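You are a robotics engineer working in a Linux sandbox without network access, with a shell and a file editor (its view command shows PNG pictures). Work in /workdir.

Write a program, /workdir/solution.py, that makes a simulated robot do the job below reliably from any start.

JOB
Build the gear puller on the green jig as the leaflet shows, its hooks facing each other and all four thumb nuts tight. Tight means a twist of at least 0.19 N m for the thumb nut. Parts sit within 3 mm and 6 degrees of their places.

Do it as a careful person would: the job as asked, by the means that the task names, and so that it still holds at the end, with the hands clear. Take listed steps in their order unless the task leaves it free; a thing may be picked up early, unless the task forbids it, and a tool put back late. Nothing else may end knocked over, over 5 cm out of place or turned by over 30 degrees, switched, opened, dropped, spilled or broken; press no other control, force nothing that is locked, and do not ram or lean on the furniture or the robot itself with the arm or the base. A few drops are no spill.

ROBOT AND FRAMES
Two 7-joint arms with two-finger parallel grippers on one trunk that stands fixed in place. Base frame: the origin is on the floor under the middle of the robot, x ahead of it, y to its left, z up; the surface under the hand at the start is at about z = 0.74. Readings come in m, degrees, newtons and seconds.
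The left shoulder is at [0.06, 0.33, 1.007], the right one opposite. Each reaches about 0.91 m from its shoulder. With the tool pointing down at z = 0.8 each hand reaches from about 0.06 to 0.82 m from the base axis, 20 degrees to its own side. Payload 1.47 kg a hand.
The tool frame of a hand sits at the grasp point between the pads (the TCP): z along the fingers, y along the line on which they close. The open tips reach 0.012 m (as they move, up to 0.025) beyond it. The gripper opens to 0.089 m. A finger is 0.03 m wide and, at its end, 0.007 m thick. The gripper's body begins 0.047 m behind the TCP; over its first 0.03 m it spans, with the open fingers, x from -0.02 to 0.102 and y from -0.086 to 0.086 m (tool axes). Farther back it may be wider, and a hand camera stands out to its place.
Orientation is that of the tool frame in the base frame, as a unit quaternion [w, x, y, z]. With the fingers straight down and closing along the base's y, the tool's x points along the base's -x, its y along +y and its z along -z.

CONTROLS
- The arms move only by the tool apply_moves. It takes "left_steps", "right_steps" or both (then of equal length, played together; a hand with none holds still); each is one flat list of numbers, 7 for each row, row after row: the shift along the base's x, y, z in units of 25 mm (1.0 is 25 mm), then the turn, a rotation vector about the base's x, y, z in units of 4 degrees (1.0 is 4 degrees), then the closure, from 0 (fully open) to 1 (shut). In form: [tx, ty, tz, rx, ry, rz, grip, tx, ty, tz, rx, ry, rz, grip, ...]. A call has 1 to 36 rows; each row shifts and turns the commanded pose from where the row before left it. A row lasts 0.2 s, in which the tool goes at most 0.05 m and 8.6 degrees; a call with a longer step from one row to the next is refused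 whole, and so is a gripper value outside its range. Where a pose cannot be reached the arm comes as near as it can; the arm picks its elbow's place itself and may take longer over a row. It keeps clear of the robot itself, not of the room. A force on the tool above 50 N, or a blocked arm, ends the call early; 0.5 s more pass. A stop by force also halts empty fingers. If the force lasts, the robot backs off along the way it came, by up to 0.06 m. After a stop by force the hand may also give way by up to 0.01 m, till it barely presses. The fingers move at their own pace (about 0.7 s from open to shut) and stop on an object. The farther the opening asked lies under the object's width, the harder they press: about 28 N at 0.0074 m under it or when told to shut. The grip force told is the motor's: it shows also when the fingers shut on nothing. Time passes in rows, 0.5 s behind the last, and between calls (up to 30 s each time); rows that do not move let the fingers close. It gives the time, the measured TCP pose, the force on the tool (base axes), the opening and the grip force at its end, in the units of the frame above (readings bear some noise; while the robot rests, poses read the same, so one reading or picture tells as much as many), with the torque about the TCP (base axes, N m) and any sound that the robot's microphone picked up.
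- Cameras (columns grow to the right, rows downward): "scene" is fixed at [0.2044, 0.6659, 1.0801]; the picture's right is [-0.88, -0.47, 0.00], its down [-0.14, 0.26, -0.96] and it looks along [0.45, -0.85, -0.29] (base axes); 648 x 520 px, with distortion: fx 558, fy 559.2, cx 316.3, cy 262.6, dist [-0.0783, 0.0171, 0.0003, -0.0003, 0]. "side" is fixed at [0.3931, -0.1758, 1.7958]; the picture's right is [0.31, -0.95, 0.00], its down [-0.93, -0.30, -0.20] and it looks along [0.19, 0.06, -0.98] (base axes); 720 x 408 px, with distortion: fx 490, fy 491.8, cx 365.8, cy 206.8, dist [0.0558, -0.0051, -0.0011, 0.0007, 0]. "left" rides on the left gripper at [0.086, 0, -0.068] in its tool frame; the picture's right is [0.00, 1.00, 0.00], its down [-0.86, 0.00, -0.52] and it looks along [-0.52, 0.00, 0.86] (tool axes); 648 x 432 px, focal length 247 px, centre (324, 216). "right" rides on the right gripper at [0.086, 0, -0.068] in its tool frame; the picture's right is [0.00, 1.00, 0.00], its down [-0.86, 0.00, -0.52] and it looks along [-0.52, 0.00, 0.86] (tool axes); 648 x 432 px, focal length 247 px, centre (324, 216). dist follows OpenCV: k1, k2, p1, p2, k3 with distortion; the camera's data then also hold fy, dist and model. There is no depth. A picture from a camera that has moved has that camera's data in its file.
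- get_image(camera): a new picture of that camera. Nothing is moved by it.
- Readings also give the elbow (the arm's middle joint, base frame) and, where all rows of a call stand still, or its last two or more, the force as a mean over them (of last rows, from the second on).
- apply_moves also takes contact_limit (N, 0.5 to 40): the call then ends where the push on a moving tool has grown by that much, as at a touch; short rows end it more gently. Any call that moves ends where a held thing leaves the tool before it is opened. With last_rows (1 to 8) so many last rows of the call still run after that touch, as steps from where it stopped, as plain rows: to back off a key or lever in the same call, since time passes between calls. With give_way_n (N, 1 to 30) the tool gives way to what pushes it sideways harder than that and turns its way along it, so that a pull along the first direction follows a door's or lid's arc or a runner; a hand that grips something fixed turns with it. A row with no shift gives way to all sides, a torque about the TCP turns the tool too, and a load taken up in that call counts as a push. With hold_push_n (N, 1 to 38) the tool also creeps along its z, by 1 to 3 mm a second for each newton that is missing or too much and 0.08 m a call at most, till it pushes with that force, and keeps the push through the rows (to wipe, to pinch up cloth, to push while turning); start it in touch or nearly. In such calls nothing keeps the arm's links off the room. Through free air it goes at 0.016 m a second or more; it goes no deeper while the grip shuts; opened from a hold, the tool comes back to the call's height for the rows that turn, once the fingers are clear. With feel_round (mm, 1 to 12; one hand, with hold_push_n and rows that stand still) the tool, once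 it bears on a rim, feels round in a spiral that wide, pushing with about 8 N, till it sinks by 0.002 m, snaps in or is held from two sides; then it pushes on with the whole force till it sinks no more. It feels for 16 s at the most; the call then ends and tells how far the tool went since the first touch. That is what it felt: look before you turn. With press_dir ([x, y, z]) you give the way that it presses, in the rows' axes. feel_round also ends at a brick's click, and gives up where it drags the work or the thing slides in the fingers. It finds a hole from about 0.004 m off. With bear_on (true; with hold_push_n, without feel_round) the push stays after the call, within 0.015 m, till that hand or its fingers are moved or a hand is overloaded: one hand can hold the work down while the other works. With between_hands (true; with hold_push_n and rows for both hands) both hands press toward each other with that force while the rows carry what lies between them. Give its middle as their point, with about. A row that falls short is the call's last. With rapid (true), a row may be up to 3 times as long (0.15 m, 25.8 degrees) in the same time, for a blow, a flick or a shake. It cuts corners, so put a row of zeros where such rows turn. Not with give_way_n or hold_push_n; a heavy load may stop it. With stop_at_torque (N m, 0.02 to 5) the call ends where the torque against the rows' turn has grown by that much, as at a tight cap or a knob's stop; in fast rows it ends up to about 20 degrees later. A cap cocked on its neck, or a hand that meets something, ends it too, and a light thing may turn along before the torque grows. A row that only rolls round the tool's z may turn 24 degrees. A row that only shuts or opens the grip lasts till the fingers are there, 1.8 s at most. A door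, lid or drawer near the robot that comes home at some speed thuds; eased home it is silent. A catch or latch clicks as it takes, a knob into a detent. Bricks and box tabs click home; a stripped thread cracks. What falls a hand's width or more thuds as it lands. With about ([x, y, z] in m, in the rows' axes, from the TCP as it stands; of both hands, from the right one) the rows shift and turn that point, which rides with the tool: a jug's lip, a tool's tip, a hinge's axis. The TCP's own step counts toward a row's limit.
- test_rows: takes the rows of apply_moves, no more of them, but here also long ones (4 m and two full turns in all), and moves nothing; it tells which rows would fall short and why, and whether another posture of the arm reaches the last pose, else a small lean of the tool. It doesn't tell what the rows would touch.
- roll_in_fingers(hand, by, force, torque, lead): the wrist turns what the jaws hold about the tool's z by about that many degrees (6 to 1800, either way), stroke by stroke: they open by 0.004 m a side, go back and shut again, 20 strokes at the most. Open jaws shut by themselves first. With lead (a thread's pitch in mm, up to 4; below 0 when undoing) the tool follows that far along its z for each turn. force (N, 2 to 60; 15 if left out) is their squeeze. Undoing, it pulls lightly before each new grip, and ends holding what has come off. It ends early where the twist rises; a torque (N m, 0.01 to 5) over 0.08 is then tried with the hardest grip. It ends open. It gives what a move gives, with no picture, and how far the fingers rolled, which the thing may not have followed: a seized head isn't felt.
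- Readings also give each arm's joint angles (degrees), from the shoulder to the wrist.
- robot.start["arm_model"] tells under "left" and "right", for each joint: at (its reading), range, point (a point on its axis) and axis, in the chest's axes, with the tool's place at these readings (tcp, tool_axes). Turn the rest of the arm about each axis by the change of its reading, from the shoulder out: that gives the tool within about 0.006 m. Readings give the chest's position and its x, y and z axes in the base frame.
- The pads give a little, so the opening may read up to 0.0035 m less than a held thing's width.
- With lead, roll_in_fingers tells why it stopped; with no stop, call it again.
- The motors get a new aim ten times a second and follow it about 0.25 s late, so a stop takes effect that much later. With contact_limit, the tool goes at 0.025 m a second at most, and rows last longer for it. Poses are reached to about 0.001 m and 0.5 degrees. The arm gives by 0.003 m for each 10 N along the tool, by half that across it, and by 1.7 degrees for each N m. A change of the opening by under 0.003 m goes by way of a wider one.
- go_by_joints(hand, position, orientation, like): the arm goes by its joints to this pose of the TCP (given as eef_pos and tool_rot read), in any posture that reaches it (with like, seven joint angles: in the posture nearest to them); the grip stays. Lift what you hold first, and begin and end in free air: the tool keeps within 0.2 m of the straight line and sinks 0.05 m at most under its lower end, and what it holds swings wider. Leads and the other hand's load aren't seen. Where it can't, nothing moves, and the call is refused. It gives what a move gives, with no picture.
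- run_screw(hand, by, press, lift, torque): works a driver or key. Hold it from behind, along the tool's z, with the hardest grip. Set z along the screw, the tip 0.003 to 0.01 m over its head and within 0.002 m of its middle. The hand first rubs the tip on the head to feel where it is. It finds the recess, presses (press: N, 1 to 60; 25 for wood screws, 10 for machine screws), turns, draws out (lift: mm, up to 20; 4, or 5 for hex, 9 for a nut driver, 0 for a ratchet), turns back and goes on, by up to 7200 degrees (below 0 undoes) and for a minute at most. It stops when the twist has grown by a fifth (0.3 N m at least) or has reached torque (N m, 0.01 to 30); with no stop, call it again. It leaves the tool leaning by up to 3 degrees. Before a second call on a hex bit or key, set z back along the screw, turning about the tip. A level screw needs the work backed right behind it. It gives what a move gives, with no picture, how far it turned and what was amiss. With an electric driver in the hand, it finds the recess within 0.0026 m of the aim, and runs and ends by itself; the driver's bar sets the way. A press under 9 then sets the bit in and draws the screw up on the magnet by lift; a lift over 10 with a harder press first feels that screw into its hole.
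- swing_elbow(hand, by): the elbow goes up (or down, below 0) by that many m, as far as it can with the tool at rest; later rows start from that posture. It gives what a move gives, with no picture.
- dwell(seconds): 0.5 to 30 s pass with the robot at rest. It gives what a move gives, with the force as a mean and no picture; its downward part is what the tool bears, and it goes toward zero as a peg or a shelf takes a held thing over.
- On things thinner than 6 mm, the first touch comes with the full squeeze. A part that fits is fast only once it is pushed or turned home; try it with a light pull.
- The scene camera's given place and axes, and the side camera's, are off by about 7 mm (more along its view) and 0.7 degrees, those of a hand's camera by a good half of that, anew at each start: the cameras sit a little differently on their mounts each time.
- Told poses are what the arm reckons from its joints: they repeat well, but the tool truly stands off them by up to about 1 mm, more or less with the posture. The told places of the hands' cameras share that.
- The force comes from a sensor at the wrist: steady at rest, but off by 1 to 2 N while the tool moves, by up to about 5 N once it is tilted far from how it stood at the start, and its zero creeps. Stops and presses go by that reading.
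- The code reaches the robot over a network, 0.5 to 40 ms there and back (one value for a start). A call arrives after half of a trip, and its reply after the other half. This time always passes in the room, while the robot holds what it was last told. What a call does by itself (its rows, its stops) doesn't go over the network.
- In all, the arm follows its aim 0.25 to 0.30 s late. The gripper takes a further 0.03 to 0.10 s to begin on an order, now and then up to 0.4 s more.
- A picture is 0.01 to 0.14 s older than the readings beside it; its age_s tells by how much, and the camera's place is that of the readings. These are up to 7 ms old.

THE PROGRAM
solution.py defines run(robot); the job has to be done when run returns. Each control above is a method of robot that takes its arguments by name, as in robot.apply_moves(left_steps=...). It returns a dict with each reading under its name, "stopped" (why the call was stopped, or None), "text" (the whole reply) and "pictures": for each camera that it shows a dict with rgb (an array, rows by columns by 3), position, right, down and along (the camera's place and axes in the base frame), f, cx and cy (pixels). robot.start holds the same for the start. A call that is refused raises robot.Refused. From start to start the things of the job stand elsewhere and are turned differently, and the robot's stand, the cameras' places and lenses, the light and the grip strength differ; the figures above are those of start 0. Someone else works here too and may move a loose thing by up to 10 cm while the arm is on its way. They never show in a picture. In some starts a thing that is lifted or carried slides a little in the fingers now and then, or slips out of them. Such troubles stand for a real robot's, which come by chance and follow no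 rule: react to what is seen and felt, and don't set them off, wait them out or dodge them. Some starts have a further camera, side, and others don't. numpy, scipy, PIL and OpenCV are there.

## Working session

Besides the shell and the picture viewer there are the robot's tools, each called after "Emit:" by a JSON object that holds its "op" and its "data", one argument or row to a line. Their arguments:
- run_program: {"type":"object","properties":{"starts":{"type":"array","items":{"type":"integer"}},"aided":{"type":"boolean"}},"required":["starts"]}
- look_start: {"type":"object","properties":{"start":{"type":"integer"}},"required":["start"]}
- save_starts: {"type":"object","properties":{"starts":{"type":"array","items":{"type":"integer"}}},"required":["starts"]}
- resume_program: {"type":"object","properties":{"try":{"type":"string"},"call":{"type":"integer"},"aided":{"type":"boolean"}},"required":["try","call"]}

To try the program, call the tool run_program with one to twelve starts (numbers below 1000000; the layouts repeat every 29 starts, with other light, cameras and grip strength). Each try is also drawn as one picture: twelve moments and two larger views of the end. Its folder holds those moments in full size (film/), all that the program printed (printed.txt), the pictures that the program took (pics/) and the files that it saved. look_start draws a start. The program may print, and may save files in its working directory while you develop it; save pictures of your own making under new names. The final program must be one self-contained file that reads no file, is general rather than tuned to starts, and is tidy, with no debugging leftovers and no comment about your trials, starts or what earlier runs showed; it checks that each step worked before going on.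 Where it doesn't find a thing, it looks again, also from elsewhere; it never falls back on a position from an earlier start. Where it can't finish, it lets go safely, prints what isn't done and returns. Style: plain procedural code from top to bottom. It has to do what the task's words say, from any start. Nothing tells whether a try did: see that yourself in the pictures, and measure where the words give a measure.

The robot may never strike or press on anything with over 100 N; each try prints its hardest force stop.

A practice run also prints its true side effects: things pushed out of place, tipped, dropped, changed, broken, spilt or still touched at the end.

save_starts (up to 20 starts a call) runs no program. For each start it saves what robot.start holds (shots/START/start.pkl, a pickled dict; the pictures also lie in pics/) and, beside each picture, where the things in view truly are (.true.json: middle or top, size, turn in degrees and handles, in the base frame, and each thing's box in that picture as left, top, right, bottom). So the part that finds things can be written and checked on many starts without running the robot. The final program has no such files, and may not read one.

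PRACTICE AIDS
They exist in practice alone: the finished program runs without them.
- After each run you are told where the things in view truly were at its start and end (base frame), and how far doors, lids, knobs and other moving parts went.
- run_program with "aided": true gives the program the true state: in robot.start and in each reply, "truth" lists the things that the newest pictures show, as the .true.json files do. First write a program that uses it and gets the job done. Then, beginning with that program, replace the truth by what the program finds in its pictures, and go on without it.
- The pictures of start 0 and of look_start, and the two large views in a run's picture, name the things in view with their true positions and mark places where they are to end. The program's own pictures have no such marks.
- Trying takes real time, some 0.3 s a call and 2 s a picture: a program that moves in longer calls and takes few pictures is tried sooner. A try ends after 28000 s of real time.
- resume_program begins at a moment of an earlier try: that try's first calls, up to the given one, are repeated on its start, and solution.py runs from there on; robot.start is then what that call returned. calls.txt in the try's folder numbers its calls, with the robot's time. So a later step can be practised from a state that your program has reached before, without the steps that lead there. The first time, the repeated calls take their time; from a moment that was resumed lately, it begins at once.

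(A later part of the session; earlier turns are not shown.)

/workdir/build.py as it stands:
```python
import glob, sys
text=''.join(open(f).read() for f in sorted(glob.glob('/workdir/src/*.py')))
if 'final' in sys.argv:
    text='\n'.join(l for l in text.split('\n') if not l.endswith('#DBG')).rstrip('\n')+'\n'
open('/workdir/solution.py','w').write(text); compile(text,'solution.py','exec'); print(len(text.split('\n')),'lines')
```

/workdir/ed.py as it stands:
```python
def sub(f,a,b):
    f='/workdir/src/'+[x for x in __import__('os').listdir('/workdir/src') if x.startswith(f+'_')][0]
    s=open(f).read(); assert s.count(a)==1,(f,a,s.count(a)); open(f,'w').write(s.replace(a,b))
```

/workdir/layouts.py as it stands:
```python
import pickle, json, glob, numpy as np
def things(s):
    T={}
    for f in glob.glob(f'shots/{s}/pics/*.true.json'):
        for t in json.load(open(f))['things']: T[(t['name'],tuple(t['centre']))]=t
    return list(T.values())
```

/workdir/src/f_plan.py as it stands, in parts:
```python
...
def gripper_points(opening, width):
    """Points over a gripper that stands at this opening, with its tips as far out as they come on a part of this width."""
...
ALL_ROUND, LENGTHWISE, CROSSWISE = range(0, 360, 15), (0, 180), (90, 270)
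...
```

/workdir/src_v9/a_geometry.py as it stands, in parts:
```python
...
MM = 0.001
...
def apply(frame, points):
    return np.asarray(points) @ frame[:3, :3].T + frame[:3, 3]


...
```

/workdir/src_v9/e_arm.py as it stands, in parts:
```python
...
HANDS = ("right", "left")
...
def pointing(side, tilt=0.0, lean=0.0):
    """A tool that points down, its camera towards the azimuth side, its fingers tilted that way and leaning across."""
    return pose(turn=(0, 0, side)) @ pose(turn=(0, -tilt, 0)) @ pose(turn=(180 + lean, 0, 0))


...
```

```bash
cd /workdir; for s in 77 78 82; do echo "== $s"; grep -E "FORCED|DRAG|dragged|NO PLAN|PICK nut|PICK upt|PICK lying|MISSED|found (nut|upt|lying)|PUT DOWN|LOST" runs/028_start$s/log.txt | awk '$1>400' | cut -c1-190 | head -60; done
```

```text
== 77
 416.4 #49 found nut 0.728 (605.2 -33.2 752.0 y-0.4 t0.0,0.0)
 416.4 #49 PICK nut right True 0.0133 (599.1 -185.9 768.4 y14.7 t-0.0,0.0) 0.0355 0.0035
 447.9 #52 PICK nut right True 0.0623 (726.1 -136.5 768.4 y14.7 t-0.0,0.0) 0.0355 0.0035
 468.0 #53 FORCED DROP nut (612.0 -33.5 826.7 y30.0 t-0.1,-0.0)
 470.1 #53 LOST nut
 485.1 #56 found nut 0.695 (611.3 -34.3 766.4 y-0.0 t1.3,0.2)
 485.1 #56 PICK nut right False 44.9 (601.0 -23.1 796.6 y-44.7 t-11.3,12.8) 0.0355 0.0015
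 504.1 #57 PUT DOWN nut (574.2 -154.9 740.0 y60.0 t0.0,0.0) (558.8 -159.0 769.8 y15.0 t-17.4,-4.6)
 515.7 #57 PICK nut right True 0.0879 (574.2 -154.9 768.4 y15.0 t-0.0,0.0) 0.0355 0.0035
 539.6 #60 PICK nut right True 0.101 (692.8 -211.3 768.4 y15.1 t-0.0,0.0) 0.0355 0.0035
 560.8 #61 FORCED DROP nut (606.0 -34.5 827.7 y30.5 t-0.1,-0.0)
 563.1 #61 LOST nut
 576.4 #64 found nut 0.739 (605.5 -35.0 766.4 y-0.1 t0.5,-0.5)
 783.3 #102 PICK nut left False 40.2 (599.1 -23.9 795.6 y-60.1 t-5.5,9.9) 0.0355 0.0015
 817.4 #103 PUT DOWN nut (574.0 -154.8 740.0 y0.0 t0.0,0.0) (567.3 -143.2 769.8 y-60.0 t-6.0,10.4)
 827.9 #103 PICK nut left True 2.02 (574.0 -154.8 768.4 y-45.0 t0.0,0.0) 0.0355 0.0035
 848.3 #106 NO PLAN
 912.7 #118 found nut 0.714 (605.3 -33.2 752.0 y0.1 t0.0,0.0)
 912.7 #118 NO PLAN
 912.7 #118 DRAG nut (605.3 -33.2 752.0 y0.1 t0.0,0.0) 6.57 right (487.8 -62.7 812.3 y45.0 t43.6,1.5) [-53.1 -14.2 0.00]
 953.6 #118 dragged [-54.7 -13.9 -32.8] None
 969.3 #121 found nut 0.749 (605.3 -33.2 752.0 y-0.3 t0.0,0.0)
 969.3 #121 NO PLAN
 969.3 #121 DRAG nut (605.3 -33.2 752.0 y-0.3 t0.0,0.0) 6.84 right (487.8 -62.7 812.3 y45.0 t43.6,1.5) [-53.1 -14.2 0.00]
 992.5 #121 dragged [-54.7 -14.0 -34.0] None
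1008.3 #124 found nut 0.765 (605.5 -33.3 752.0 y-0.3 t0.0,0.0)
1008.3 #124 NO PLAN
1008.3 #124 DRAG nut (605.5 -33.3 752.0 y-0.3 t0.0,0.0) 6.57 right (488.0 -62.7 812.3 y45.0 t43.6,1.5) [-53.1 -14.2 0.00]
1034.0 #124 dragged [-54.2 -14.0 -31.6] None
1049.2 #127 found nut 0.752 (605.4 -33.0 752.0 y-0.1 t0.0,0.0)
1049.2 #127 NO PLAN
1049.2 #127 DRAG nut (605.4 -33.0 752.0 y-0.1 t0.0,0.0) 7.73 right (487.9 -62.4 812.3 y45.0 t43.6,1.5) [-53.1 -14.2 0.00]
1074.9 #127 dragged [-54.1 -14.7 -32.1] None
1090.8 #130 found nut 0.754 (605.5 -33.4 752.0 y0.1 t0.0,0.0)
1090.8 #130 NO PLAN
1090.8 #130 DRAG nut (605.5 -33.4 752.0 y0.1 t0.0,0.0) 6.57 right (487.9 -62.8 812.3 y45.0 t43.6,1.5) [-53.1 -14.2 0.00]
1116.6 #130 dragged [-54.5 -14.2 -31.5] None
1132.6 #133 found nut 0.761 (605.4 -33.1 752.0 y0.3 t0.0,0.0)
== 78
 423.2 #49 PICK nut left True 0.114 (575.0 -104.6 768.4 y-45.0 t0.0,0.0) 0.0355 0.0035
 439.6 #50 FORCED DROP nut (606.2 15.7 822.4 y-29.8 t-0.2,0.1)
 441.5 #50 LOST nut
 454.8 #53 found nut 0.725 (606.1 13.4 752.0 y-0.0 t0.0,0.0)
 454.8 #53 PICK nut right True 3.1 (491.5 -174.8 768.4 y15.1 t-0.0,0.0) 0.0355 0.0035
 489.2 #56 PICK nut right True 0.696 (748.2 -173.5 768.4 y75.2 t-0.0,0.0) 0.0355 0.0035
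 511.7 #57 FORCED DROP nut (605.2 53.4 829.7 y30.3 t-0.1,-0.1)
 513.9 #57 LOST nut
 532.7 #60 found nut 0.737 (607.9 55.2 752.0 y-0.2 t0.0,0.0)
 532.7 #60 PICK nut left True 4.16 (470.9 108.5 768.4 y-14.7 t0.0,0.0) 0.0355 0.0035
 566.6 #63 NO PLAN
 566.6 #63 DRAG nut (606.1 13.4 752.0 y-0.0 t0.0,0.0) 3.59 right (488.6 -16.0 812.3 y45.0 t43.6,1.5) [-55.0 0.00 0.00]
 597.8 #63 dragged [-55.6 0.72 -30.3] None
 618.0 #66 found nut 0.735 (605.9 13.6 752.0 y0.4 t0.0,0.0)
 618.0 #66 NO PLAN
 618.0 #66 DRAG nut (607.9 55.2 752.0 y-0.2 t0.0,0.0) 4.36 left (490.3 84.6 812.3 y-45.0 t43.6,-1.5) [-53.1 14.2 0.00]
 646.3 #66 dragged [-54.0 14.6 -30.4] None
 664.2 #69 found nut 0.73 (607.8 55.2 752.0 y-0.4 t0.0,0.0)
 664.2 #69 NO PLAN
 664.2 #69 DRAG nut (605.9 13.6 752.0 y0.4 t0.0,0.0) 3.6 right (488.4 -15.9 812.3 y45.0 t43.6,1.5) [-55.0 0.00 0.00]
 694.8 #69 dragged [-55.3 0.11 -29.7] None
 713.0 #72 found nut 0.729 (606.1 13.6 752.0 y-0.1 t0.0,0.0)
 713.0 #72 NO PLAN
 713.0 #72 DRAG nut (607.8 55.2 752.0 y-0.4 t0.0,0.0) 4.36 left (490.3 84.7 812.3 y-45.0 t43.6,-1.5) [-53.1 14.2 0.00]
 740.8 #72 dragged [-54.5 14.5 -29.8] None
 759.9 #75 found nut 0.724 (607.9 55.2 752.0 y-0.5 t0.0,0.0)
 759.9 #75 NO PLAN
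 759.9 #75 DRAG nut (606.1 13.6 752.0 y-0.1 t0.0,0.0) 3.6 right (488.6 -15.9 812.3 y45.0 t43.6,1.5) [-55.0 0.00 0.00]
 790.9 #75 dragged [-56.0 0.15 -31.4] None
 808.9 #78 found nut 0.748 (605.9 13.5 752.0 y-0.1 t0.0,0.0)
 808.9 #78 NO PLAN
 808.9 #78 DRAG nut (607.9 55.2 752.0 y-0.5 t0.0,0.0) 4.36 left (490.4 84.6 812.3 y-45.0 t43.6,-1.5) [-53.1 14.2 0.00]
 836.8 #78 dragged [-54.4 14.6 -31.0] None
 855.1 #81 found nut 0.727 (607.9 55.2 752.0 y0.1 t0.0,0.0)
== 82
 505.3 #60 LOST strap
 560.5 #66 PICK nut right True 3.05 (587.6 -200.4 768.4 y15.1 t-0.0,0.0) 0.0355 0.0035
 582.7 #67 FORCED DROP nut (600.8 -84.5 828.2 y30.0 t-0.2,0.2)
 584.8 #67 LOST nut
 603.8 #70 found lying nut 0.666 (531.5 -78.9 752.0 y81.2 t0.0,0.0)
 603.8 #70 PICK lying nut right True 13.6 (533.6 -65.3 782.4 y81.2 t4.6,31.6) 0.0355 0.001
 617.7 #71 PUT DOWN nut (434.0 -65.0 740.0 y90.0 t0.0,0.0) (434.0 -83.2 766.6 y90.0 t-0.0,-58.0)
 629.7 #71 PICK nut right True 0.0839 (536.9 -244.3 768.4 y14.9 t-0.0,0.0) 0.0355 0.0035
 654.0 #74 PICK nut right True 0.135 (434.0 -65.0 768.4 y30.0 t-0.0,0.0) 0.0355 0.0035
 671.5 #75 FORCED DROP nut (608.4 -84.6 825.1 y15.2 t0.2,-0.1)
 673.7 #75 LOST nut
 688.0 #78 found nut 0.827 (606.7 -83.1 752.0 y0.2 t0.0,0.0)
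 688.0 #78 PICK nut right True 0.147 (460.4 -270.4 768.4 y14.8 t-0.0,0.0) 0.0355 0.0035
 719.6 #81 PICK nut right False 30.5 (752.5 -42.7 769.1 y59.9 t-6.0,-10.4) 0.0355 0.0015
 737.8 #82 PUT DOWN nut (574.8 -204.6 740.0 y-30.0 t0.0,0.0) (575.4 -204.3 768.2 y30.0 t-10.4,-6.0)
 748.4 #82 PICK nut right True 0.0261 (574.8 -204.6 768.4 y15.0 t-0.0,0.0) 0.0355 0.0035
 765.7 #83 FORCED DROP nut (602.9 -44.5 826.1 y30.4 t-0.1,-0.3)
 767.6 #83 LOST nut
 781.5 #86 found nut 0.84 (603.6 -43.5 752.0 y-0.3 t0.0,0.0)
 781.5 #86 DRAG nut (603.6 -43.5 752.0 y-0.3 t0.0,0.0) 3.71 left (486.1 -14.0 812.3 y-45.0 t43.6,-1.5) [-55.0 0.00 0.00]
 810.7 #86 dragged [-55.3 0.11 -41.0] None
 828.8 #89 found nut 0.838 (603.7 -43.3 752.0 y-0.3 t0.0,0.0)
 828.8 #89 DRAG nut (603.7 -43.3 752.0 y-0.3 t0.0,0.0) 3.18 left (486.1 -13.9 812.3 y-45.0 t43.6,-1.5) [-55.0 0.00 0.00]
 857.5 #89 dragged [-56.0 -0.64 -41.1] None
 874.8 #92 found nut 0.847 (603.5 -43.2 752.0 y-0.2 t0.0,0.0)
 874.8 #92 DRAG nut (603.5 -43.2 752.0 y-0.2 t0.0,0.0) 3.18 left (486.0 -13.8 812.3 y-45.0 t43.6,-1.5) [-55.0 0.00 0.00]
 901.3 #92 dragged [-55.6 -0.43 -41.8] None
 918.8 #95 found nut 0.851 (603.7 -43.4 752.0 y0.3 t0.0,0.0)
 918.8 #95 DRAG nut (603.7 -43.4 752.0 y0.3 t0.0,0.0) 3.45 left (486.2 -13.9 812.3 y-45.0 t43.6,-1.5) [-55.0 0.00 0.00]
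 943.7 #95 dragged [-55.5 -0.58 -40.2] None
 961.9 #98 found nut 0.838 (603.6 -43.5 752.0 y-0.4 t0.0,0.0)
 961.9 #98 PICK nut right False 136 (599.2 -47.2 792.4 y74.6 t-1.9,16.0) 0.0285 0.0105
 977.9 #99 MISSED 0
 980.4 #99 PICK nut right False 137 (599.0 -47.4 792.4 y-105.5 t-1.8,16.0) 0.0285 0.0105
1006.4 #103 found nut 0.778 (616.7 -44.7 752.0 y-0.1 t0.0,0.0)
1006.4 #103 NO PLAN
1006.4 #103 DRAG nut (606.7 -83.1 752.0 y0.2 t0.0,0.0) 4.54 right (485.6 -81.1 812.3 y30.0 t42.3,-8.8) [-53.1 -14.2 0.00]
1033.9 #103 dragged [-53.9 -14.3 -31.3] None
1052.0 #106 found nut 0.846 (606.6 -83.1 752.0 y-0.4 t0.0,0.0)
1052.0 #106 NO PLAN
1052.0 #106 DRAG nut (616.7 -44.7 752.0 y-0.1 t0.0,0.0) 24 right (510.8 14.2 812.3 y-60.0 t41.3,-11.8) [-55.0 0.00 0.00]
1079.6 #106 dragged [-55.4 0.07 -30.7] None
1096.3 #109 found nut 0.788 (616.7 -44.8 752.0 y0.3 t0.0,0.0)
1096.3 #109 NO PLAN
1096.3 #109 DRAG nut (606.6 -83.1 752.0 y-0.4 t0.0,0.0) 4.28 right (485.5 -81.1 812.3 y30.0 t42.3,-8.8) [-53.1 -14.2 0.00]
1125.6 #109 dragged [-54.4 -14.7 -29.4] None
1143.9 #112 found nut 0.861 (606.7 -83.0 752.0 y-0.1 t0.0,0.0)
```

```bash
cd /workdir && cat > /tmp/e3.py <<'EOF'
from ed import sub
sub('f', '''        for hand, side, tilt, lean in product(HANDS, ALL_ROUND, (35, -35), (28, -28)):
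            tool = pointing(side, tilt, lean)
''', '''        for hand, side, lean in product(HANDS, ALL_ROUND, (28, -28)):
            tool = pointing(side, 35, lean)
''')
EOF
python3 /tmp/e3.py && python3 build.py && python3 /tmp/t5.py | cut -c1-150; cat > /tmp/t6.py <<'EOF'
exec(open('off.py').read())
f=gripper_points(0.,0.)
for t,l in ((35,28),(-20,28),(-15,28),(28,35),(45,28),(20,35)):
    T=pointing(0,t,l); p=apply(T,f); k=np.argsort(p[:,2])[:1]; print(t,l,f[k]/MM, p[k]/MM)
EOF
python3 /tmp/t6.py
```

```text
1858 lines
nut 35 19 depth -2.5 grasp inf drag 9.5 left (604.9 -45.1 794.6 y-90.0 t-28.0,30.4) [-53.13  14.24] then 41 0.1s
nut 37 -20 depth -1.3 grasp inf drag 15.0 right (615.9 -89.4 794.6 y60.0 t8.8,-42.3) [-53.13 -14.24] then 38 0.1s
nut 41 17 depth 0.0 grasp inf drag inf right (614.6 -53.7 794.6 y0.0 t-30.4,-28.0) [-53.13  14.24] then 38 0.1s
nut 30 -17.5 depth -0.8 grasp inf drag 7.7 right (603.7 -88.3 794.6 y0.0 t-30.4,-28.0) [-53.13 -14.24] then 39 0.1s
nut 28 24 depth -1.7 grasp 142 drag 8.5 left (597.8 -40.1 794.6 y-90.0 t-28.0,30.4) [-55.   0.] then 7 0.1s
nut 22 28 depth -1.3 grasp 149 drag 20.4 right (597.0 -43.0 794.6 y15.0 t-21.6,-35.8) [-53.13 -14.24] then 3 0.1s
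nut 20 18 depth -1.5 grasp 144 drag 5.8 right (593.6 -52.8 794.6 y0.0 t-30.4,-28.0) [-53.13  14.24] then 39 0.1s
nut 38 24 depth -0.8 grasp inf drag inf right (611.6 -46.7 794.6 y0.0 t-30.4,-28.0) [-55.   0.] then 10 0.1s
nut 10 18 depth -1.5 grasp 127 drag 5.7 right (583.6 -52.8 794.6 y0.0 t-30.4,-28.0) [-55.   0.] then 3 0.1s
nut 75 -56 depth -4.7 grasp 18 drag 5.9 right (646.3 -125.2 794.6 y-30.0 t-42.3,-8.8) [-47.63 -27.5 ] then 4 0.1s
nut -5 33 depth -3.8 grasp 39 drag 2.1 left (564.8 -31.1 794.6 y-90.0 t-28.0,30.4) [-53.13 -14.24] then 4 0.1s
nut 78 18 depth 7.5 grasp inf drag inf right (651.6 -52.7 794.6 y0.0 t-30.4,-28.0) [53.13 14.24] then 4 0.1s
upturned nut 35 19 depth -2.4 grasp inf drag 10.4 left (604.9 -45.1 794.6 y-90.0 t-28.0,30.4) [-53.13  14.24] then 45 0.1s
upturned nut 37 -20 depth -1.4 grasp inf drag 15.0 right (615.9 -89.4 794.6 y60.0 t8.8,-42.3) [-53.13 -14.24] then 42 0.1s
upturned nut 41 17 depth 0.0 grasp inf drag inf right (614.6 -53.7 794.6 y0.0 t-30.4,-28.0) [-53.13  14.24] then 42 0.1s
upturned nut 30 -17.5 depth -0.9 grasp inf drag 9.0 right (603.7 -88.3 794.6 y0.0 t-30.4,-28.0) [-53.13 -14.24] then 50 0.1s
upturned nut 28 24 depth -1.6 grasp 139 drag 8.7 left (597.8 -40.1 794.6 y-90.0 t-28.0,30.4) [-55.   0.] then 9 0.1s
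upturned nut 22 28 depth -0.7 grasp 124 drag 20.6 right (597.0 -43.0 794.6 y15.0 t-21.6,-35.8) [-53.13 -14.24] then 5 0.1s
upturned nut 20 18 depth -1.4 grasp 127 drag 7.4 right (593.6 -52.8 794.6 y0.0 t-30.4,-28.0) [-53.13  14.24] then 55 0.1s
upturned nut 38 24 depth 1.3 grasp inf drag inf right (611.6 -46.7 794.6 y0.0 t-30.4,-28.0) [-55.   0.] then 10 0.1s
upturned nut 10 18 depth -1.4 grasp 125 drag 6.7 right (583.6 -52.8 794.6 y0.0 t-30.4,-28.0) [-55.   0.] then 5 0.1s
upturned nut 75 -56 depth -4.7 grasp 38 drag 5.8 right (646.3 -125.2 794.6 y-30.0 t-42.3,-8.8) [-47.63 -27.5 ] then 6 0.1s
upturned nut -5 33 depth -3.8 grasp 68 drag 2.0 left (564.8 -31.1 794.6 y-90.0 t-28.0,30.4) [-53.13 -14.24] then 5 0.1s
upturned nut 78 18 depth 7.3 grasp inf drag inf right (651.6 -52.7 794.6 y0.0 t-30.4,-28.0) [53.13 14.24] then 7 0.1s
strap 30 20 depth 1.2 grasp inf drag 43.1 right (573.8 -49.5 783.6 y120.0 t-8.8,-42.3) [-55.   0.] 0.1s
strap 25 -22 depth 1.2 grasp inf drag 33.8 right (571.6 -97.6 783.6 y0.0 t-30.4,-28.0) [-55.   0.] 0.1s
strap 10 22 depth -3.0 grasp inf drag 4.6 left (557.6 -35.8 783.6 y-15.0 t-21.6,35.8) [-55.   0.] 0.2s
strap 0 0 depth -2.5 grasp 125 drag 7.6 left (569.8 -36.6 783.6 y-90.0 t-28.0,30.4) [-55.   0.] 0.2s
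strap 35 -66 depth 3.1 grasp 46 drag 36.9 right (632.2 -148.2 783.6 y-15.0 t-37.6,-18.8) [ -0. -55.] 0.2s
35 28 [[-15.5    7.    24.26]] [[  1.47   5.21 -29.13]]
-20 28 [[15.5   7.   24.26]] [[  6.12   5.21 -28.52]]
-15 28 [[15.5   7.   24.26]] [[  8.58   5.21 -27.88]]
28 35 [[-15.5    7.    24.26]] [[ -2.47   8.18 -28.37]]
45 28 [[-15.5    7.    24.26]] [[  6.51   5.21 -28.43]]
20 35 [[-15.5    7.    24.26]] [[ -6.4    8.18 -27.75]]
```

```bash
cd /workdir && cat > /tmp/e4.py <<'EOF'
from ed import sub
sub('f', '''        for hand, side, lean in product(HANDS, ALL_ROUND, (28, -28)):
            tool = pointing(side, 35, lean)
''', '''        for hand, side, tilt, lean in product(HANDS, ALL_ROUND, (35, 45), (28, -28, 35, -35)):
            tool = pointing(side, tilt, lean)
''')
sub('f', "plans.append((cost + in_the_way, hand, tool, way))", "plans.append((cost + in_the_way + (tilt + abs(lean)) / 2, hand, tool, way))")
EOF
python3 /tmp/e4.py && python3 build.py && python3 /tmp/t5.py | cut -c1-150 | head -12
```

```text
1858 lines
nut 35 19 depth -2.5 grasp inf drag 40.4 left (601.9 -45.5 794.0 y-90.0 t-35.0,28.0) [-53.13  14.24] then 41 0.3s
nut 37 -20 depth -1.3 grasp inf drag 46.3 left (605.6 -80.6 794.0 y-120.0 t-15.2,43.9) [-53.13 -14.24] then 38 0.3s
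nut 41 17 depth 0.0 grasp inf drag 58.0 left (607.9 -47.5 794.0 y-90.0 t-35.0,28.0) [-53.13  14.24] then 38 0.3s
nut 30 -17.5 depth -0.8 grasp inf drag 39.2 right (603.7 -88.3 794.6 y0.0 t-30.4,-28.0) [-53.13 -14.24] then 39 0.3s
nut 28 24 depth -1.7 grasp 142 drag 40.0 left (597.8 -40.1 794.6 y-90.0 t-28.0,30.4) [-55.   0.] then 7 0.3s
nut 22 28 depth -1.3 grasp 149 drag 41.5 right (598.2 -45.7 794.0 y15.0 t-17.8,-42.5) [-53.13 -14.24] then 3 0.3s
nut 20 18 depth -1.5 grasp 144 drag 37.3 right (593.6 -52.8 794.6 y0.0 t-30.4,-28.0) [-53.13  14.24] then 39 0.3s
nut 38 24 depth -0.8 grasp inf drag inf right (611.6 -46.7 794.6 y0.0 t-30.4,-28.0) [-55.   0.] then 10 0.2s
nut 10 18 depth -1.5 grasp 127 drag 37.2 right (583.6 -52.8 794.6 y0.0 t-30.4,-28.0) [-55.   0.] then 3 0.3s
nut 75 -56 depth -4.7 grasp 18 drag 37.4 right (646.3 -125.2 794.6 y-30.0 t-42.3,-8.8) [-47.63 -27.5 ] then 4 0.3s
nut -5 33 depth -3.8 grasp 39 drag 33.6 left (564.8 -31.1 794.6 y-90.0 t-28.0,30.4) [-53.13 -14.24] then 4 0.3s
nut 78 18 depth 7.5 grasp inf drag inf right (651.6 -52.7 794.6 y0.0 t-30.4,-28.0) [53.13 14.24] then 4 0.3s
```

```bash
cd /workdir && python3 build.py && cat exp_drop4.py >> solution.py && python3 -c "import ast;ast.parse(open('solution.py').read())"
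```

```text
1858 lines
```

Emit:
{"op": "run_program", "data": {
  "starts": [77,78,80,81,82],
  "aided": true
}}

```text
start 77: the program ran to its end; ended at 999 s after 591 calls; force stops 0; side effects: none; picture: runs/029_start77/film.png
truly, at the start (base frame, m): puller bolt middle [0.499, -0.151, 0.76], turned 66.0 degrees; puller bolt middle [0.728, -0.098, 0.76], turned -62.0 degrees; puller bolt middle [0.481, 0.118, 0.76], turned 57.0 degrees; puller bolt middle [0.696, -0.017, 0.76], turned 132.0 degrees; link strap middle [0.544, 0.232, 0.757], turned -86.0 degrees; link strap middle [0.596, 0.234, 0.757], turned -90.0 degrees; link strap middle [0.648, 0.236, 0.757], turned -85.0 degrees; link strap middle [0.7, 0.238, 0.757], turned -88.0 degrees; red puller yoke middle [0.706, 0.078, 0.748], turned -89.0 degrees; puller leg middle [0.616, -0.121, 0.748], turned 94.0 degrees; puller leg middle [0.831, -0.253, 0.748], turned -49.0 degrees; thumb nut middle [0.728, -0.137, 0.748], turned -91.0 degrees; thumb nut middle [0.694, -0.212, 0.748], turned -36.0 degrees; thumb nut middle [0.633, 0.15, 0.748], turned 4.0 degrees; thumb nut middle [0.6, -0.186, 0.748], turned -114.0 degrees; strap rest middle [0.622, 0.235, 0.747], turned 2.0 degrees
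truly, at the end (base frame, m): puller bolt middle [0.59, 0.041, 0.767], turned 83.0 degrees; puller bolt middle [0.59, -0.071, 0.767], turned -38.0 degrees; puller bolt middle [0.64, 0.017, 0.767], turned 29.0 degrees; puller bolt middle [0.64, -0.047, 0.767], turned 148.0 degrees; link strap middle [0.616, 0.029, 0.754], turned -26.0 degrees; link strap middle [0.616, 0.029, 0.774], turned -25.0 degrees; link strap middle [0.616, -0.059, 0.754], turned 26.0 degrees; link strap middle [0.616, -0.059, 0.774], turned 26.0 degrees; red puller yoke middle [0.64, -0.014, 0.764], turned -90.0 degrees; puller leg middle [0.547, 0.038, 0.764], turned 89.0 degrees; puller leg middle [0.548, -0.067, 0.764], turned -89.0 degrees; thumb nut middle [0.64, -0.047, 0.791], turned 170.0 degrees; thumb nut middle [0.59, 0.041, 0.791], turned 165.0 degrees; thumb nut middle [0.59, -0.071, 0.791], turned -63.0 degrees; thumb nut middle [0.64, 0.017, 0.791], turned 107.0 degrees; plumb bob middle [0.492, -0.607, 0.749], turned -86.0 degrees

start 78: the program ran to its end; ended at 1293 s after 691 calls; force stops 0; side effects: none; picture: runs/029_start78/film.png
truly, at the start (base frame, m): puller bolt middle [0.755, 0.319, 0.76], turned 75.0 degrees; puller bolt middle [0.655, 0.205, 0.76], turned -151.0 degrees; puller bolt middle [0.424, -0.058, 0.76], turned -88.0 degrees; puller bolt middle [0.405, 0.191, 0.76], turned -81.0 degrees; link strap middle [0.462, 0.347, 0.757], turned -113.0 degrees; link strap middle [0.51, 0.325, 0.757], turned -117.0 degrees; link strap middle [0.557, 0.303, 0.757], turned -112.0 degrees; link strap middle [0.604, 0.281, 0.757], turned -115.0 degrees; red puller yoke middle [0.74, 0.188, 0.748], turned 177.0 degrees; puller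 leg middle [0.698, -0.083, 0.748], turned 92.0 degrees; puller leg middle [0.665, -0.259, 0.748], turned -95.0 degrees; thumb nut middle [0.491, -0.175, 0.748], turned 118.0 degrees; thumb nut middle [0.748, -0.174, 0.748], turned -164.0 degrees; thumb nut middle [0.471, 0.109, 0.748], turned 107.0 degrees; thumb nut middle [0.711, 0.029, 0.748], turned 3.0 degrees; strap rest middle [0.533, 0.314, 0.747], turned -25.0 degrees
truly, at the end (base frame, m): puller bolt middle [0.64, 0.003, 0.767], turned 23.0 degrees; puller bolt middle [0.59, 0.091, 0.767], turned -158.0 degrees; puller bolt middle [0.59, -0.021, 0.767], turned -99.0 degrees; puller bolt middle [0.64, 0.067, 0.767], turned -98.0 degrees; link strap middle [0.615, -0.009, 0.754], turned -154.0 degrees; link strap middle [0.615, 0.079, 0.754], turned 154.0 degrees; link strap middle [0.615, -0.009, 0.774], turned -154.0 degrees; link strap middle [0.615, 0.079, 0.774], turned 154.0 degrees; red puller yoke middle [0.638, 0.035, 0.764], turned -90.0 degrees; puller leg middle [0.547, 0.087, 0.764], turned 89.0 degrees; puller leg middle [0.547, -0.018, 0.764], turned -89.0 degrees; thumb nut middle [0.64, 0.067, 0.791], turned -22.0 degrees; thumb nut middle [0.59, -0.021, 0.791], turned -109.0 degrees; thumb nut middle [0.64, 0.003, 0.791], turned 115.0 degrees; thumb nut middle [0.59, 0.091, 0.791], turned 31.0 degrees; plumb bob middle [0.492, -0.557, 0.749], turned -86.0 degrees

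start 80: the program ran to its end; ended at 1820 s after 1055 calls; force stops 0; side effects: none; picture: runs/029_start80/film.png
truly, at the start (base frame, m): puller bolt middle [0.669, -0.023, 0.76], turned -53.0 degrees; puller bolt middle [0.589, 0.073, 0.76], turned 168.0 degrees; puller bolt middle [0.588, 0.116, 0.76], turned -65.0 degrees; puller bolt middle [0.598, 0.04, 0.76], turned 118.0 degrees; link strap middle [0.454, 0.195, 0.757], turned -69.0 degrees; link strap middle [0.503, 0.212, 0.757], turned -73.0 degrees; link strap middle [0.552, 0.229, 0.757], turned -68.0 degrees; link strap middle [0.601, 0.246, 0.757], turned -71.0 degrees; red puller yoke middle [0.338, 0.044, 0.748], turned -156.0 degrees; puller leg middle [0.596, -0.224, 0.748], turned 93.0 degrees; puller leg middle [0.667, -0.432, 0.748], turned 104.0 degrees; thumb nut middle [0.457, -0.107, 0.748], turned -40.0 degrees; thumb nut middle [0.736, -0.19, 0.748], turned -21.0 degrees; thumb nut middle [0.545, 0.115, 0.748], turned 92.0 degrees; thumb nut middle [0.493, -0.33, 0.748], turned 171.0 degrees; strap rest middle [0.527, 0.221, 0.747], turned 19.0 degrees
truly, at the end (base frame, m): puller bolt middle [0.59, -0.121, 0.767], turned -92.0 degrees; puller bolt middle [0.64, -0.033, 0.767], turned 148.0 degrees; puller bolt middle [0.64, -0.097, 0.767], turned -93.0 degrees; puller bolt middle [0.59, -0.009, 0.767], turned 81.0 degrees; link strap middle [0.615, -0.021, 0.754], turned -26.0 degrees; link strap middle [0.615, -0.109, 0.754], turned 26.0 degrees; link strap middle [0.614, -0.109, 0.774], turned 27.0 degrees; link strap middle [0.615, -0.021, 0.774], turned -26.0 degrees; red puller yoke middle [0.638, -0.065, 0.764], turned -90.0 degrees;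 puller leg middle [0.546, -0.013, 0.764], turned 89.0 degrees; puller leg middle [0.546, -0.117, 0.764], turned -89.0 degrees; thumb nut middle [0.64, -0.097, 0.791], turned 97.0 degrees; thumb nut middle [0.59, -0.009, 0.791], turned 45.0 degrees; thumb nut middle [0.614, -0.041, 0.76], turned 118.0 degrees; thumb nut middle [0.64, -0.033, 0.791], turned 39.0 degrees; brass ferrule middle [0.54, 0.4, 0.747], turned -90.0 degrees
Not done: these parts aren't in place: nut

start 81: the program ran to its end; ended at 1206 s after 657 calls; force stops 0; side effects: none; picture: runs/029_start81/film.png
truly, at the start (base frame, m): puller bolt middle [0.879, 0.291, 0.76], turned -82.0 degrees; puller bolt middle [0.428, 0.052, 0.76], turned 150.0 degrees; puller bolt middle [0.707, 0.031, 0.76], turned -67.0 degrees; puller bolt middle [0.605, 0.183, 0.76], turned -48.0 degrees; link strap middle [0.432, 0.268, 0.757], turned -92.0 degrees; link strap middle [0.484, 0.265, 0.757], turned -96.0 degrees; link strap middle [0.536, 0.262, 0.757], turned -91.0 degrees; link strap middle [0.588, 0.258, 0.757], turned -94.0 degrees; red puller yoke middle [0.691, 0.229, 0.748], turned 8.0 degrees; puller leg middle [0.656, -0.06, 0.748], turned 76.0 degrees; puller leg middle [0.687, -0.158, 0.748], turned 8.0 degrees; thumb nut middle [0.567, -0.152, 0.748], turned 137.0 degrees; thumb nut middle [0.46, 0.004, 0.748], turned -146.0 degrees; thumb nut middle [0.507, -0.06, 0.748], turned 16.0 degrees; thumb nut middle [0.553, -0.065, 0.748], turned -105.0 degrees; strap rest middle [0.51, 0.263, 0.747], turned -4.0 degrees
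truly, at the end (base frame, m): puller bolt middle [0.59, 0.03, 0.767], turned -92.0 degrees; puller bolt middle [0.64, 0.053, 0.767], turned 142.0 degrees; puller bolt middle [0.59, 0.141, 0.767], turned -26.0 degrees; puller bolt middle [0.64, 0.117, 0.767], turned -38.0 degrees; link strap middle [0.615, 0.129, 0.754], turned -27.0 degrees; link strap middle [0.615, 0.041, 0.774], turned 26.0 degrees; link strap middle [0.615, 0.041, 0.754], turned 25.0 degrees; link strap middle [0.614, 0.129, 0.774], turned -25.0 degrees; red puller yoke middle [0.639, 0.085, 0.764], turned -89.0 degrees; puller leg middle [0.547, 0.138, 0.764], turned 89.0 degrees; puller leg middle [0.547, 0.033, 0.764], turned -89.0 degrees; thumb nut middle [0.64, 0.053, 0.791], turned -3.0 degrees; thumb nut middle [0.613, 0.104, 0.763], turned -139.0 degrees; thumb nut middle [0.596, 0.119, 0.76], turned 23.0 degrees; thumb nut middle [0.64, 0.117, 0.791], turned 124.0 degrees; plumb bob middle [0.492, -0.507, 0.749], turned -86.0 degrees
Not done: these parts aren't in place: nut, nut

start 82: the program ran to its end; ended at 1918 s after 1111 calls; force stops 0; side effects: none; picture: runs/029_start82/film.png
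truly, at the start (base frame, m): puller bolt middle [0.603, 0.138, 0.76], turned -16.0 degrees; puller bolt middle [0.442, -0.098, 0.76], turned -14.0 degrees; puller bolt middle [0.376, -0.141, 0.76], turned -81.0 degrees; puller bolt middle [0.561, 0.152, 0.76], turned -143.0 degrees; link strap middle [0.504, 0.228, 0.757], turned -80.0 degrees; link strap middle [0.556, 0.235, 0.757], turned -84.0 degrees; link strap middle [0.607, 0.242, 0.757], turned -79.0 degrees; link strap middle [0.659, 0.249, 0.757], turned -82.0 degrees; red puller yoke middle [0.686, 0.085, 0.748], turned 5.0 degrees; puller leg middle [0.689, -0.271, 0.748], turned 130.0 degrees; puller leg middle [0.749, -0.148, 0.748], turned 164.0 degrees; thumb nut middle [0.461, -0.27, 0.748], turned 151.0 degrees; thumb nut middle [0.753, -0.043, 0.748], turned 178.0 degrees; thumb nut middle [0.537, -0.244, 0.748], turned 148.0 degrees; thumb nut middle [0.588, -0.2, 0.748], turned 10.0 degrees; strap rest middle [0.582, 0.238, 0.747], turned 8.0 degrees
truly, at the end (base frame, m): puller bolt middle [0.64, -0.033, 0.767], turned -35.0 degrees; puller bolt middle [0.59, -0.121, 0.767], turned -27.0 degrees; puller bolt middle [0.59, -0.009, 0.767], turned -99.0 degrees; puller bolt middle [0.64, -0.097, 0.767], turned -153.0 degrees; link strap middle [0.616, -0.021, 0.754], turned -26.0 degrees; link strap middle [0.615, -0.021, 0.774], turned -26.0 degrees; link strap middle [0.615, -0.108, 0.754], turned 26.0 degrees; link strap middle [0.616, -0.109, 0.774], turned 26.0 degrees; red puller yoke middle [0.639, -0.065, 0.764], turned -90.0 degrees; puller leg middle [0.547, -0.012, 0.764], turned 89.0 degrees; puller leg middle [0.548, -0.117, 0.764], turned -89.0 degrees; thumb nut middle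 [0.59, -0.009, 0.791], turned 108.0 degrees; thumb nut middle [0.64, -0.097, 0.791], turned 1.0 degrees; thumb nut middle [0.64, -0.033, 0.791], turned 2.0 degrees; thumb nut middle [0.613, -0.091, 0.762], turned 68.0 degrees; plumb bob middle [0.492, -0.657, 0.749], turned -86.0 degrees
Not done: these parts aren't in place: nut
```

```bash
cd /workdir; for s in 77 78 80 81 82; do echo "== $s"; grep -E "FORCED|DRAG|dragged|NO PLAN|PICK (nut|upturned nut|lying nut) [a-z]+ False|MISSED|found (nut|upt|lying)|LOST" runs/029_start$s/log.txt | awk '$1>380' | cut -c1-150 | head -44; done
```

```text
== 77
 393.4 #48 found nut 0.722 (605.6 -33.3 752.0 y-0.3 t0.0,0.0)
 443.8 #52 FORCED DROP nut (613.4 -33.0 826.7 y30.3 t-0.3,0.2)
 445.9 #52 LOST nut
 460.9 #55 found nut 0.727 (615.1 -33.7 766.6 y0.1 t6.3,-0.1)
 460.9 #55 PICK nut right False 40.8 (604.9 -25.9 797.9 y-29.1 t-9.3,8.8) 0.0355 0.0015
 531.4 #60 FORCED DROP nut (607.0 -33.8 828.1 y30.4 t-0.0,0.0)
 533.5 #60 LOST nut
 547.0 #63 found nut 0.737 (606.2 -34.6 766.4 y0.2 t1.3,1.0)
 753.4 #101 PICK nut left False 43.7 (595.8 -23.0 796.5 y-44.3 t-11.4,13.5) 0.0355 0.0015
 822.6 #105 NO PLAN
 887.5 #117 found nut 0.702 (605.6 -33.4 752.0 y-0.1 t0.0,0.0)
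 887.5 #117 NO PLAN
 887.5 #117 DRAG nut (605.6 -33.4 752.0 y-0.1 t0.0,0.0) 38.1 right (604.1 -38.6 794.6 y0.0 t-30.4,-28.0) [-53.1 -14.2 0.00]
 928.0 #117 dragged [-54.1 -14.2 -2.1] None
 946.2 #120 found nut 0.757 (555.0 -48.4 752.0 y-0.3 t0.0,0.0)
 946.2 #120 PICK nut right False 33.9 (555.0 -41.5 779.9 y-90.3 t0.0,6.0) 0.0355 0.0015
== 78
 455.0 #44 LOST left leg
 662.5 #61 FORCED DROP nut (606.4 16.4 821.8 y-29.7 t-0.2,0.1)
 664.5 #61 LOST nut
 678.0 #64 found nut 0.718 (607.4 15.3 752.0 y-0.3 t0.0,0.0)
 734.4 #68 FORCED DROP nut (606.0 53.5 829.2 y30.3 t-0.0,0.1)
 736.4 #68 LOST nut
 755.1 #71 found nut 0.711 (606.5 53.6 752.0 y-0.2 t0.0,0.0)
 782.3 #72 LOST nut
 885.3 #91 found lying nut 0.527 (549.9 72.0 752.0 y-178.3 t0.0,0.0)
 885.3 #91 PICK lying nut left False 118 (552.3 59.1 781.0 y-88.3 t0.0,0.0) 0.027 0.004
 995.1 #96 NO PLAN
 995.1 #96 DRAG nut (607.4 15.3 752.0 y-0.3 t0.0,0.0) 35.1 right (607.3 9.9 794.6 y15.0 t-21.6,-35.8) [-53.1 -14.2 0.00]
1018.7 #96 dragged [-53.8 -14.1 -10.5] None
1038.4 #99 found nut 0.726 (601.8 13.5 752.0 y-0.3 t0.0,0.0)
1038.4 #99 DRAG nut (601.8 13.5 752.0 y-0.3 t0.0,0.0) 31.8 left (596.5 12.2 794.6 y-60.0 t-41.3,11.8) [-55.0 0.00 0.00]
1058.9 #99 dragged [-55.4 0.14 -1.9] None
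1071.5 #102 found nut 0.757 (547.2 13.8 752.0 y-0.1 t0.0,0.0)
1093.1 #103 FORCED DROP nut (604.1 13.5 824.2 y-29.9 t-0.0,-0.0)
1095.0 #103 LOST nut
1108.3 #106 found nut 0.716 (604.5 13.6 752.0 y-0.4 t0.0,0.0)
1108.3 #106 DRAG nut (604.5 13.6 752.0 y-0.4 t0.0,0.0) 33 right (604.4 8.2 794.6 y15.0 t-21.6,-35.8) [-55.0 0.00 0.00]
1134.5 #106 dragged [-54.9 -0.07 -1.4] None
1159.6 #109 found nut 0.762 (552.5 15.2 752.0 y-0.0 t0.0,0.0)
1190.5 #113 NO PLAN
1190.5 #113 DRAG nut (606.5 53.6 752.0 y-0.2 t0.0,0.0) 36.7 left (601.3 52.3 794.6 y-60.0 t-41.3,11.8) [-53.1 14.2 0.00]
1212.0 #113 dragged [-54.0 14.5 -1.7] None
1234.6 #116 found nut 0.745 (553.6 68.7 752.0 y0.2 t0.0,0.0)
1234.6 #116 PICK nut left False 35.5 (553.7 57.8 779.9 y90.2 t0.0,-6.0) 0.0355 0.0015
== 80
 519.8 #53 FORCED DROP nut (608.0 -42.6 827.1 y-30.0 t-0.1,0.1)
 521.8 #53 LOST nut
 544.9 #56 found nut 0.728 (613.7 -41.0 752.0 y0.0 t0.0,0.0)
 593.9 #60 FORCED DROP nut (603.1 -48.1 830.5 y14.8 t-0.1,-0.1)
 596.0 #60 LOST nut
 609.3 #63 found nut 0.742 (565.2 -41.5 752.0 y-0.2 t0.0,0.0)
 710.7 #69 FORCED DROP nut (602.2 -43.1 827.8 y30.0 t-0.0,0.0)
 712.7 #69 LOST nut
 727.5 #72 found nut 0.761 (568.5 -33.4 752.0 y0.1 t0.0,0.0)
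 727.5 #72 PICK nut right False 34.7 (568.5 -38.4 778.4 y90.1 t-0.0,-0.0) 0.0285 0.0015
 741.3 #73 PICK upturned nut right False 46 (567.8 -38.1 778.4 y90.1 t-0.0,-0.0) 0.0355 0.0015
 821.6 #78 NO PLAN
 821.6 #78 DRAG nut (613.7 -41.0 752.0 y0.0 t0.0,0.0) inf right (612.2 -46.2 794.6 y0.0 t-30.4,-28.0) [-55.0 0.00 0.00]
 848.7 #81 found nut 0.71 (613.6 -40.3 752.0 y-0.3 t0.0,0.0)
 848.7 #81 NO PLAN
 848.7 #81 DRAG nut (613.6 -40.3 752.0 y-0.3 t0.0,0.0) inf right (612.1 -45.5 794.6 y0.0 t-30.4,-28.0) [-55.0 0.00 0.00]
 889.8 #88 found nut 0.714 (614.2 -41.5 755.0 y-0.4 t0.0,0.0)
 889.8 #88 NO PLAN
1107.2 #129 found upturned nut 0.509 (614.3 -41.4 755.0 y0.3 t0.0,0.0)
1107.2 #129 NO PLAN
1350.6 #170 found nut 0.728 (613.9 -40.7 752.0 y0.3 t0.0,0.0)
1350.6 #170 NO PLAN
1350.6 #170 DRAG nut (613.9 -40.7 752.0 y0.3 t0.0,0.0) inf right (612.4 -46.0 794.6 y0.0 t-30.4,-28.0) [-55.0 0.00 0.00]
1596.3 #211 NO PLAN
== 81
 427.1 #49 FORCED DROP nut (605.0 105.1 832.9 y-14.9 t-0.1,0.0)
 429.3 #49 LOST nut
 447.5 #52 found nut 0.787 (604.9 105.3 752.0 y-1.2 t0.0,0.0)
 447.5 #52 DRAG nut (604.9 105.3 752.0 y-1.2 t0.0,0.0) 33.4 right (604.8 99.9 794.6 y15.0 t-21.6,-35.8) [-53.1 14.2 0.00]
 477.6 #52 dragged [-53.8 13.8 -13.5] None
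 501.4 #55 found nut 0.624 (594.0 112.4 757.5 y11.1 t-39.1,18.6)
 501.4 #55 PICK nut left False 64.2 (576.9 105.9 788.2 y120.5 t-23.2,-20.0) 0.0355 0.0015
 520.8 #56 MISSED 0
 523.4 #56 PICK nut left False 129 (574.3 109.7 788.1 y104.9 t-30.2,-10.6) 0.0355 0.003
 546.9 #60 found nut 0.664 (595.9 119.4 752.0 y0.4 t0.0,0.0)
 596.0 #64 FORCED DROP nut (609.0 108.1 824.3 y-30.0 t0.2,-0.1)
 598.2 #64 LOST nut
 832.6 #105 found nut 0.506 (625.1 498.1 741.3 y-1.4 t-11.2,-27.0)
 832.6 #105 PICK nut left False 31.4 (621.7 494.8 770.9 y-102.7 t-10.0,-21.2) 0.0355 0.0015
 865.9 #106 MISSED 0.0358
 868.3 #106 PICK nut left False 41 (624.8 493.1 772.2 y-118.9 t-5.7,-21.8) 0.0355 0.0015
 878.9 #107 MISSED 0.0205
 881.6 #107 PICK nut left False 42.4 (620.0 492.0 770.7 y-104.6 t-7.2,-8.4) 0.0355 0.0015
 893.5 #108 MISSED 0.0205
 896.1 #108 PICK nut left False 42.5 (623.5 491.1 770.7 y-117.5 t-0.1,-11.2) 0.0355 0.0015
 907.0 #109 MISSED 0.0205
 937.0 #112 NO PLAN
 937.0 #112 DRAG nut (595.9 119.4 752.0 y0.4 t0.0,0.0) 51.3 left (595.9 124.8 794.6 y-15.0 t-21.6,35.8) [-47.6 -27.5 0.00]
 959.7 #112 dragged [-44.4 -25.6 -15.2] None
 979.2 #115 found nut 0.671 (595.3 119.7 752.0 y-0.2 t0.0,0.0)
 979.2 #115 NO PLAN
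 979.2 #115 DRAG nut (595.3 119.7 752.0 y-0.2 t0.0,0.0) 51.4 left (595.2 125.1 794.6 y-15.0 t-21.6,35.8) [-47.6 -27.5 0.00]
1003.6 #115 dragged [-45.4 -26.2 -15.0] None
1024.7 #118 found nut 0.681 (595.2 119.6 752.0 y-0.2 t0.0,0.0)
1024.7 #118 NO PLAN
1024.7 #118 DRAG nut (595.2 119.6 752.0 y-0.2 t0.0,0.0) 51.1 left (595.1 125.0 794.6 y-15.0 t-21.6,35.8) [-47.6 -27.5 0.00]
1048.6 #118 dragged [-45.0 -26.3 -15.0] None
1068.7 #121 found nut 0.689 (595.4 119.5 752.0 y0.1 t0.0,0.0)
1068.7 #121 NO PLAN
1068.7 #121 DRAG nut (595.4 119.5 752.0 y0.1 t0.0,0.0) 51.3 left (595.3 124.9 794.6 y-15.0 t-21.6,35.8) [-47.6 -27.5 0.00]
1091.2 #121 dragged [-44.6 -26.1 -15.0] None
1111.2 #124 found nut 0.687 (595.3 119.4 752.0 y-0.2 t0.0,0.0)
1111.2 #124 NO PLAN
1111.2 #124 DRAG nut (595.3 119.4 752.0 y-0.2 t0.0,0.0) 50.7 left (595.3 124.8 794.6 y-15.0 t-21.6,35.8) [-47.6 -27.5 0.00]
1133.7 #124 dragged [-45.4 -26.0 -15.0] None
1153.7 #127 found nut 0.684 (595.6 119.2 752.0 y-0.2 t0.0,0.0)
1153.7 #127 NO PLAN
1153.7 #127 DRAG nut (595.6 119.2 752.0 y-0.2 t0.0,0.0) 50.8 left (595.6 124.7 794.6 y-15.0 t-21.6,35.8) [-47.6 -27.5 0.00]
1178.1 #127 dragged [-44.9 -26.3 -14.9] None
== 82
 480.6 #51 FORCED DROP nut (604.7 -83.8 834.3 y30.2 t-0.3,0.1)
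 482.7 #51 LOST nut
 500.8 #54 found nut 0.617 (614.9 -93.4 756.2 y1.6 t-6.2,29.3)
 551.9 #58 FORCED DROP nut (611.9 -44.2 826.6 y15.5 t-0.2,0.1)
 554.6 #58 LOST nut
 569.1 #61 found nut 0.811 (612.0 -44.8 752.0 y0.2 t0.0,0.0)
 569.1 #61 PICK nut right False 30.5 (752.0 -42.9 769.1 y60.4 t-5.9,-10.4) 0.0355 0.0015
 632.2 #65 NO PLAN
 632.2 #65 DRAG nut (612.0 -44.8 752.0 y0.2 t0.0,0.0) 44.9 left (604.4 -41.7 794.0 y-105.0 t-25.6,37.0) [-53.1 14.2 0.00]
 662.2 #65 dragged [-52.7 14.4 -2.6] None
 682.1 #68 found nut 0.869 (560.0 -29.3 752.0 y-0.1 t0.0,0.0)
 682.1 #68 PICK nut right False 33.3 (560.0 -38.3 778.4 y89.9 t-0.0,0.0) 0.0355 0.0015
 726.9 #70 FORCED DROP nut (607.1 -83.3 822.9 y30.1 t-0.1,0.3)
 729.0 #70 LOST nut
 744.9 #73 found lying nut 0.638 (572.4 -99.2 752.0 y155.7 t0.0,0.0)
 744.9 #73 PICK lying nut right False 154 (574.9 -81.0 785.5 y80.7 t-3.5,15.7) 0.027 0.004
 830.2 #78 NO PLAN
 870.8 #85 found nut 0.613 (613.6 -94.1 755.5 y2.3 t-7.6,27.9)
 870.8 #85 NO PLAN
1101.8 #126 NO PLAN
1299.3 #160 NO PLAN
1498.7 #194 NO PLAN
1685.6 #228 NO PLAN
```

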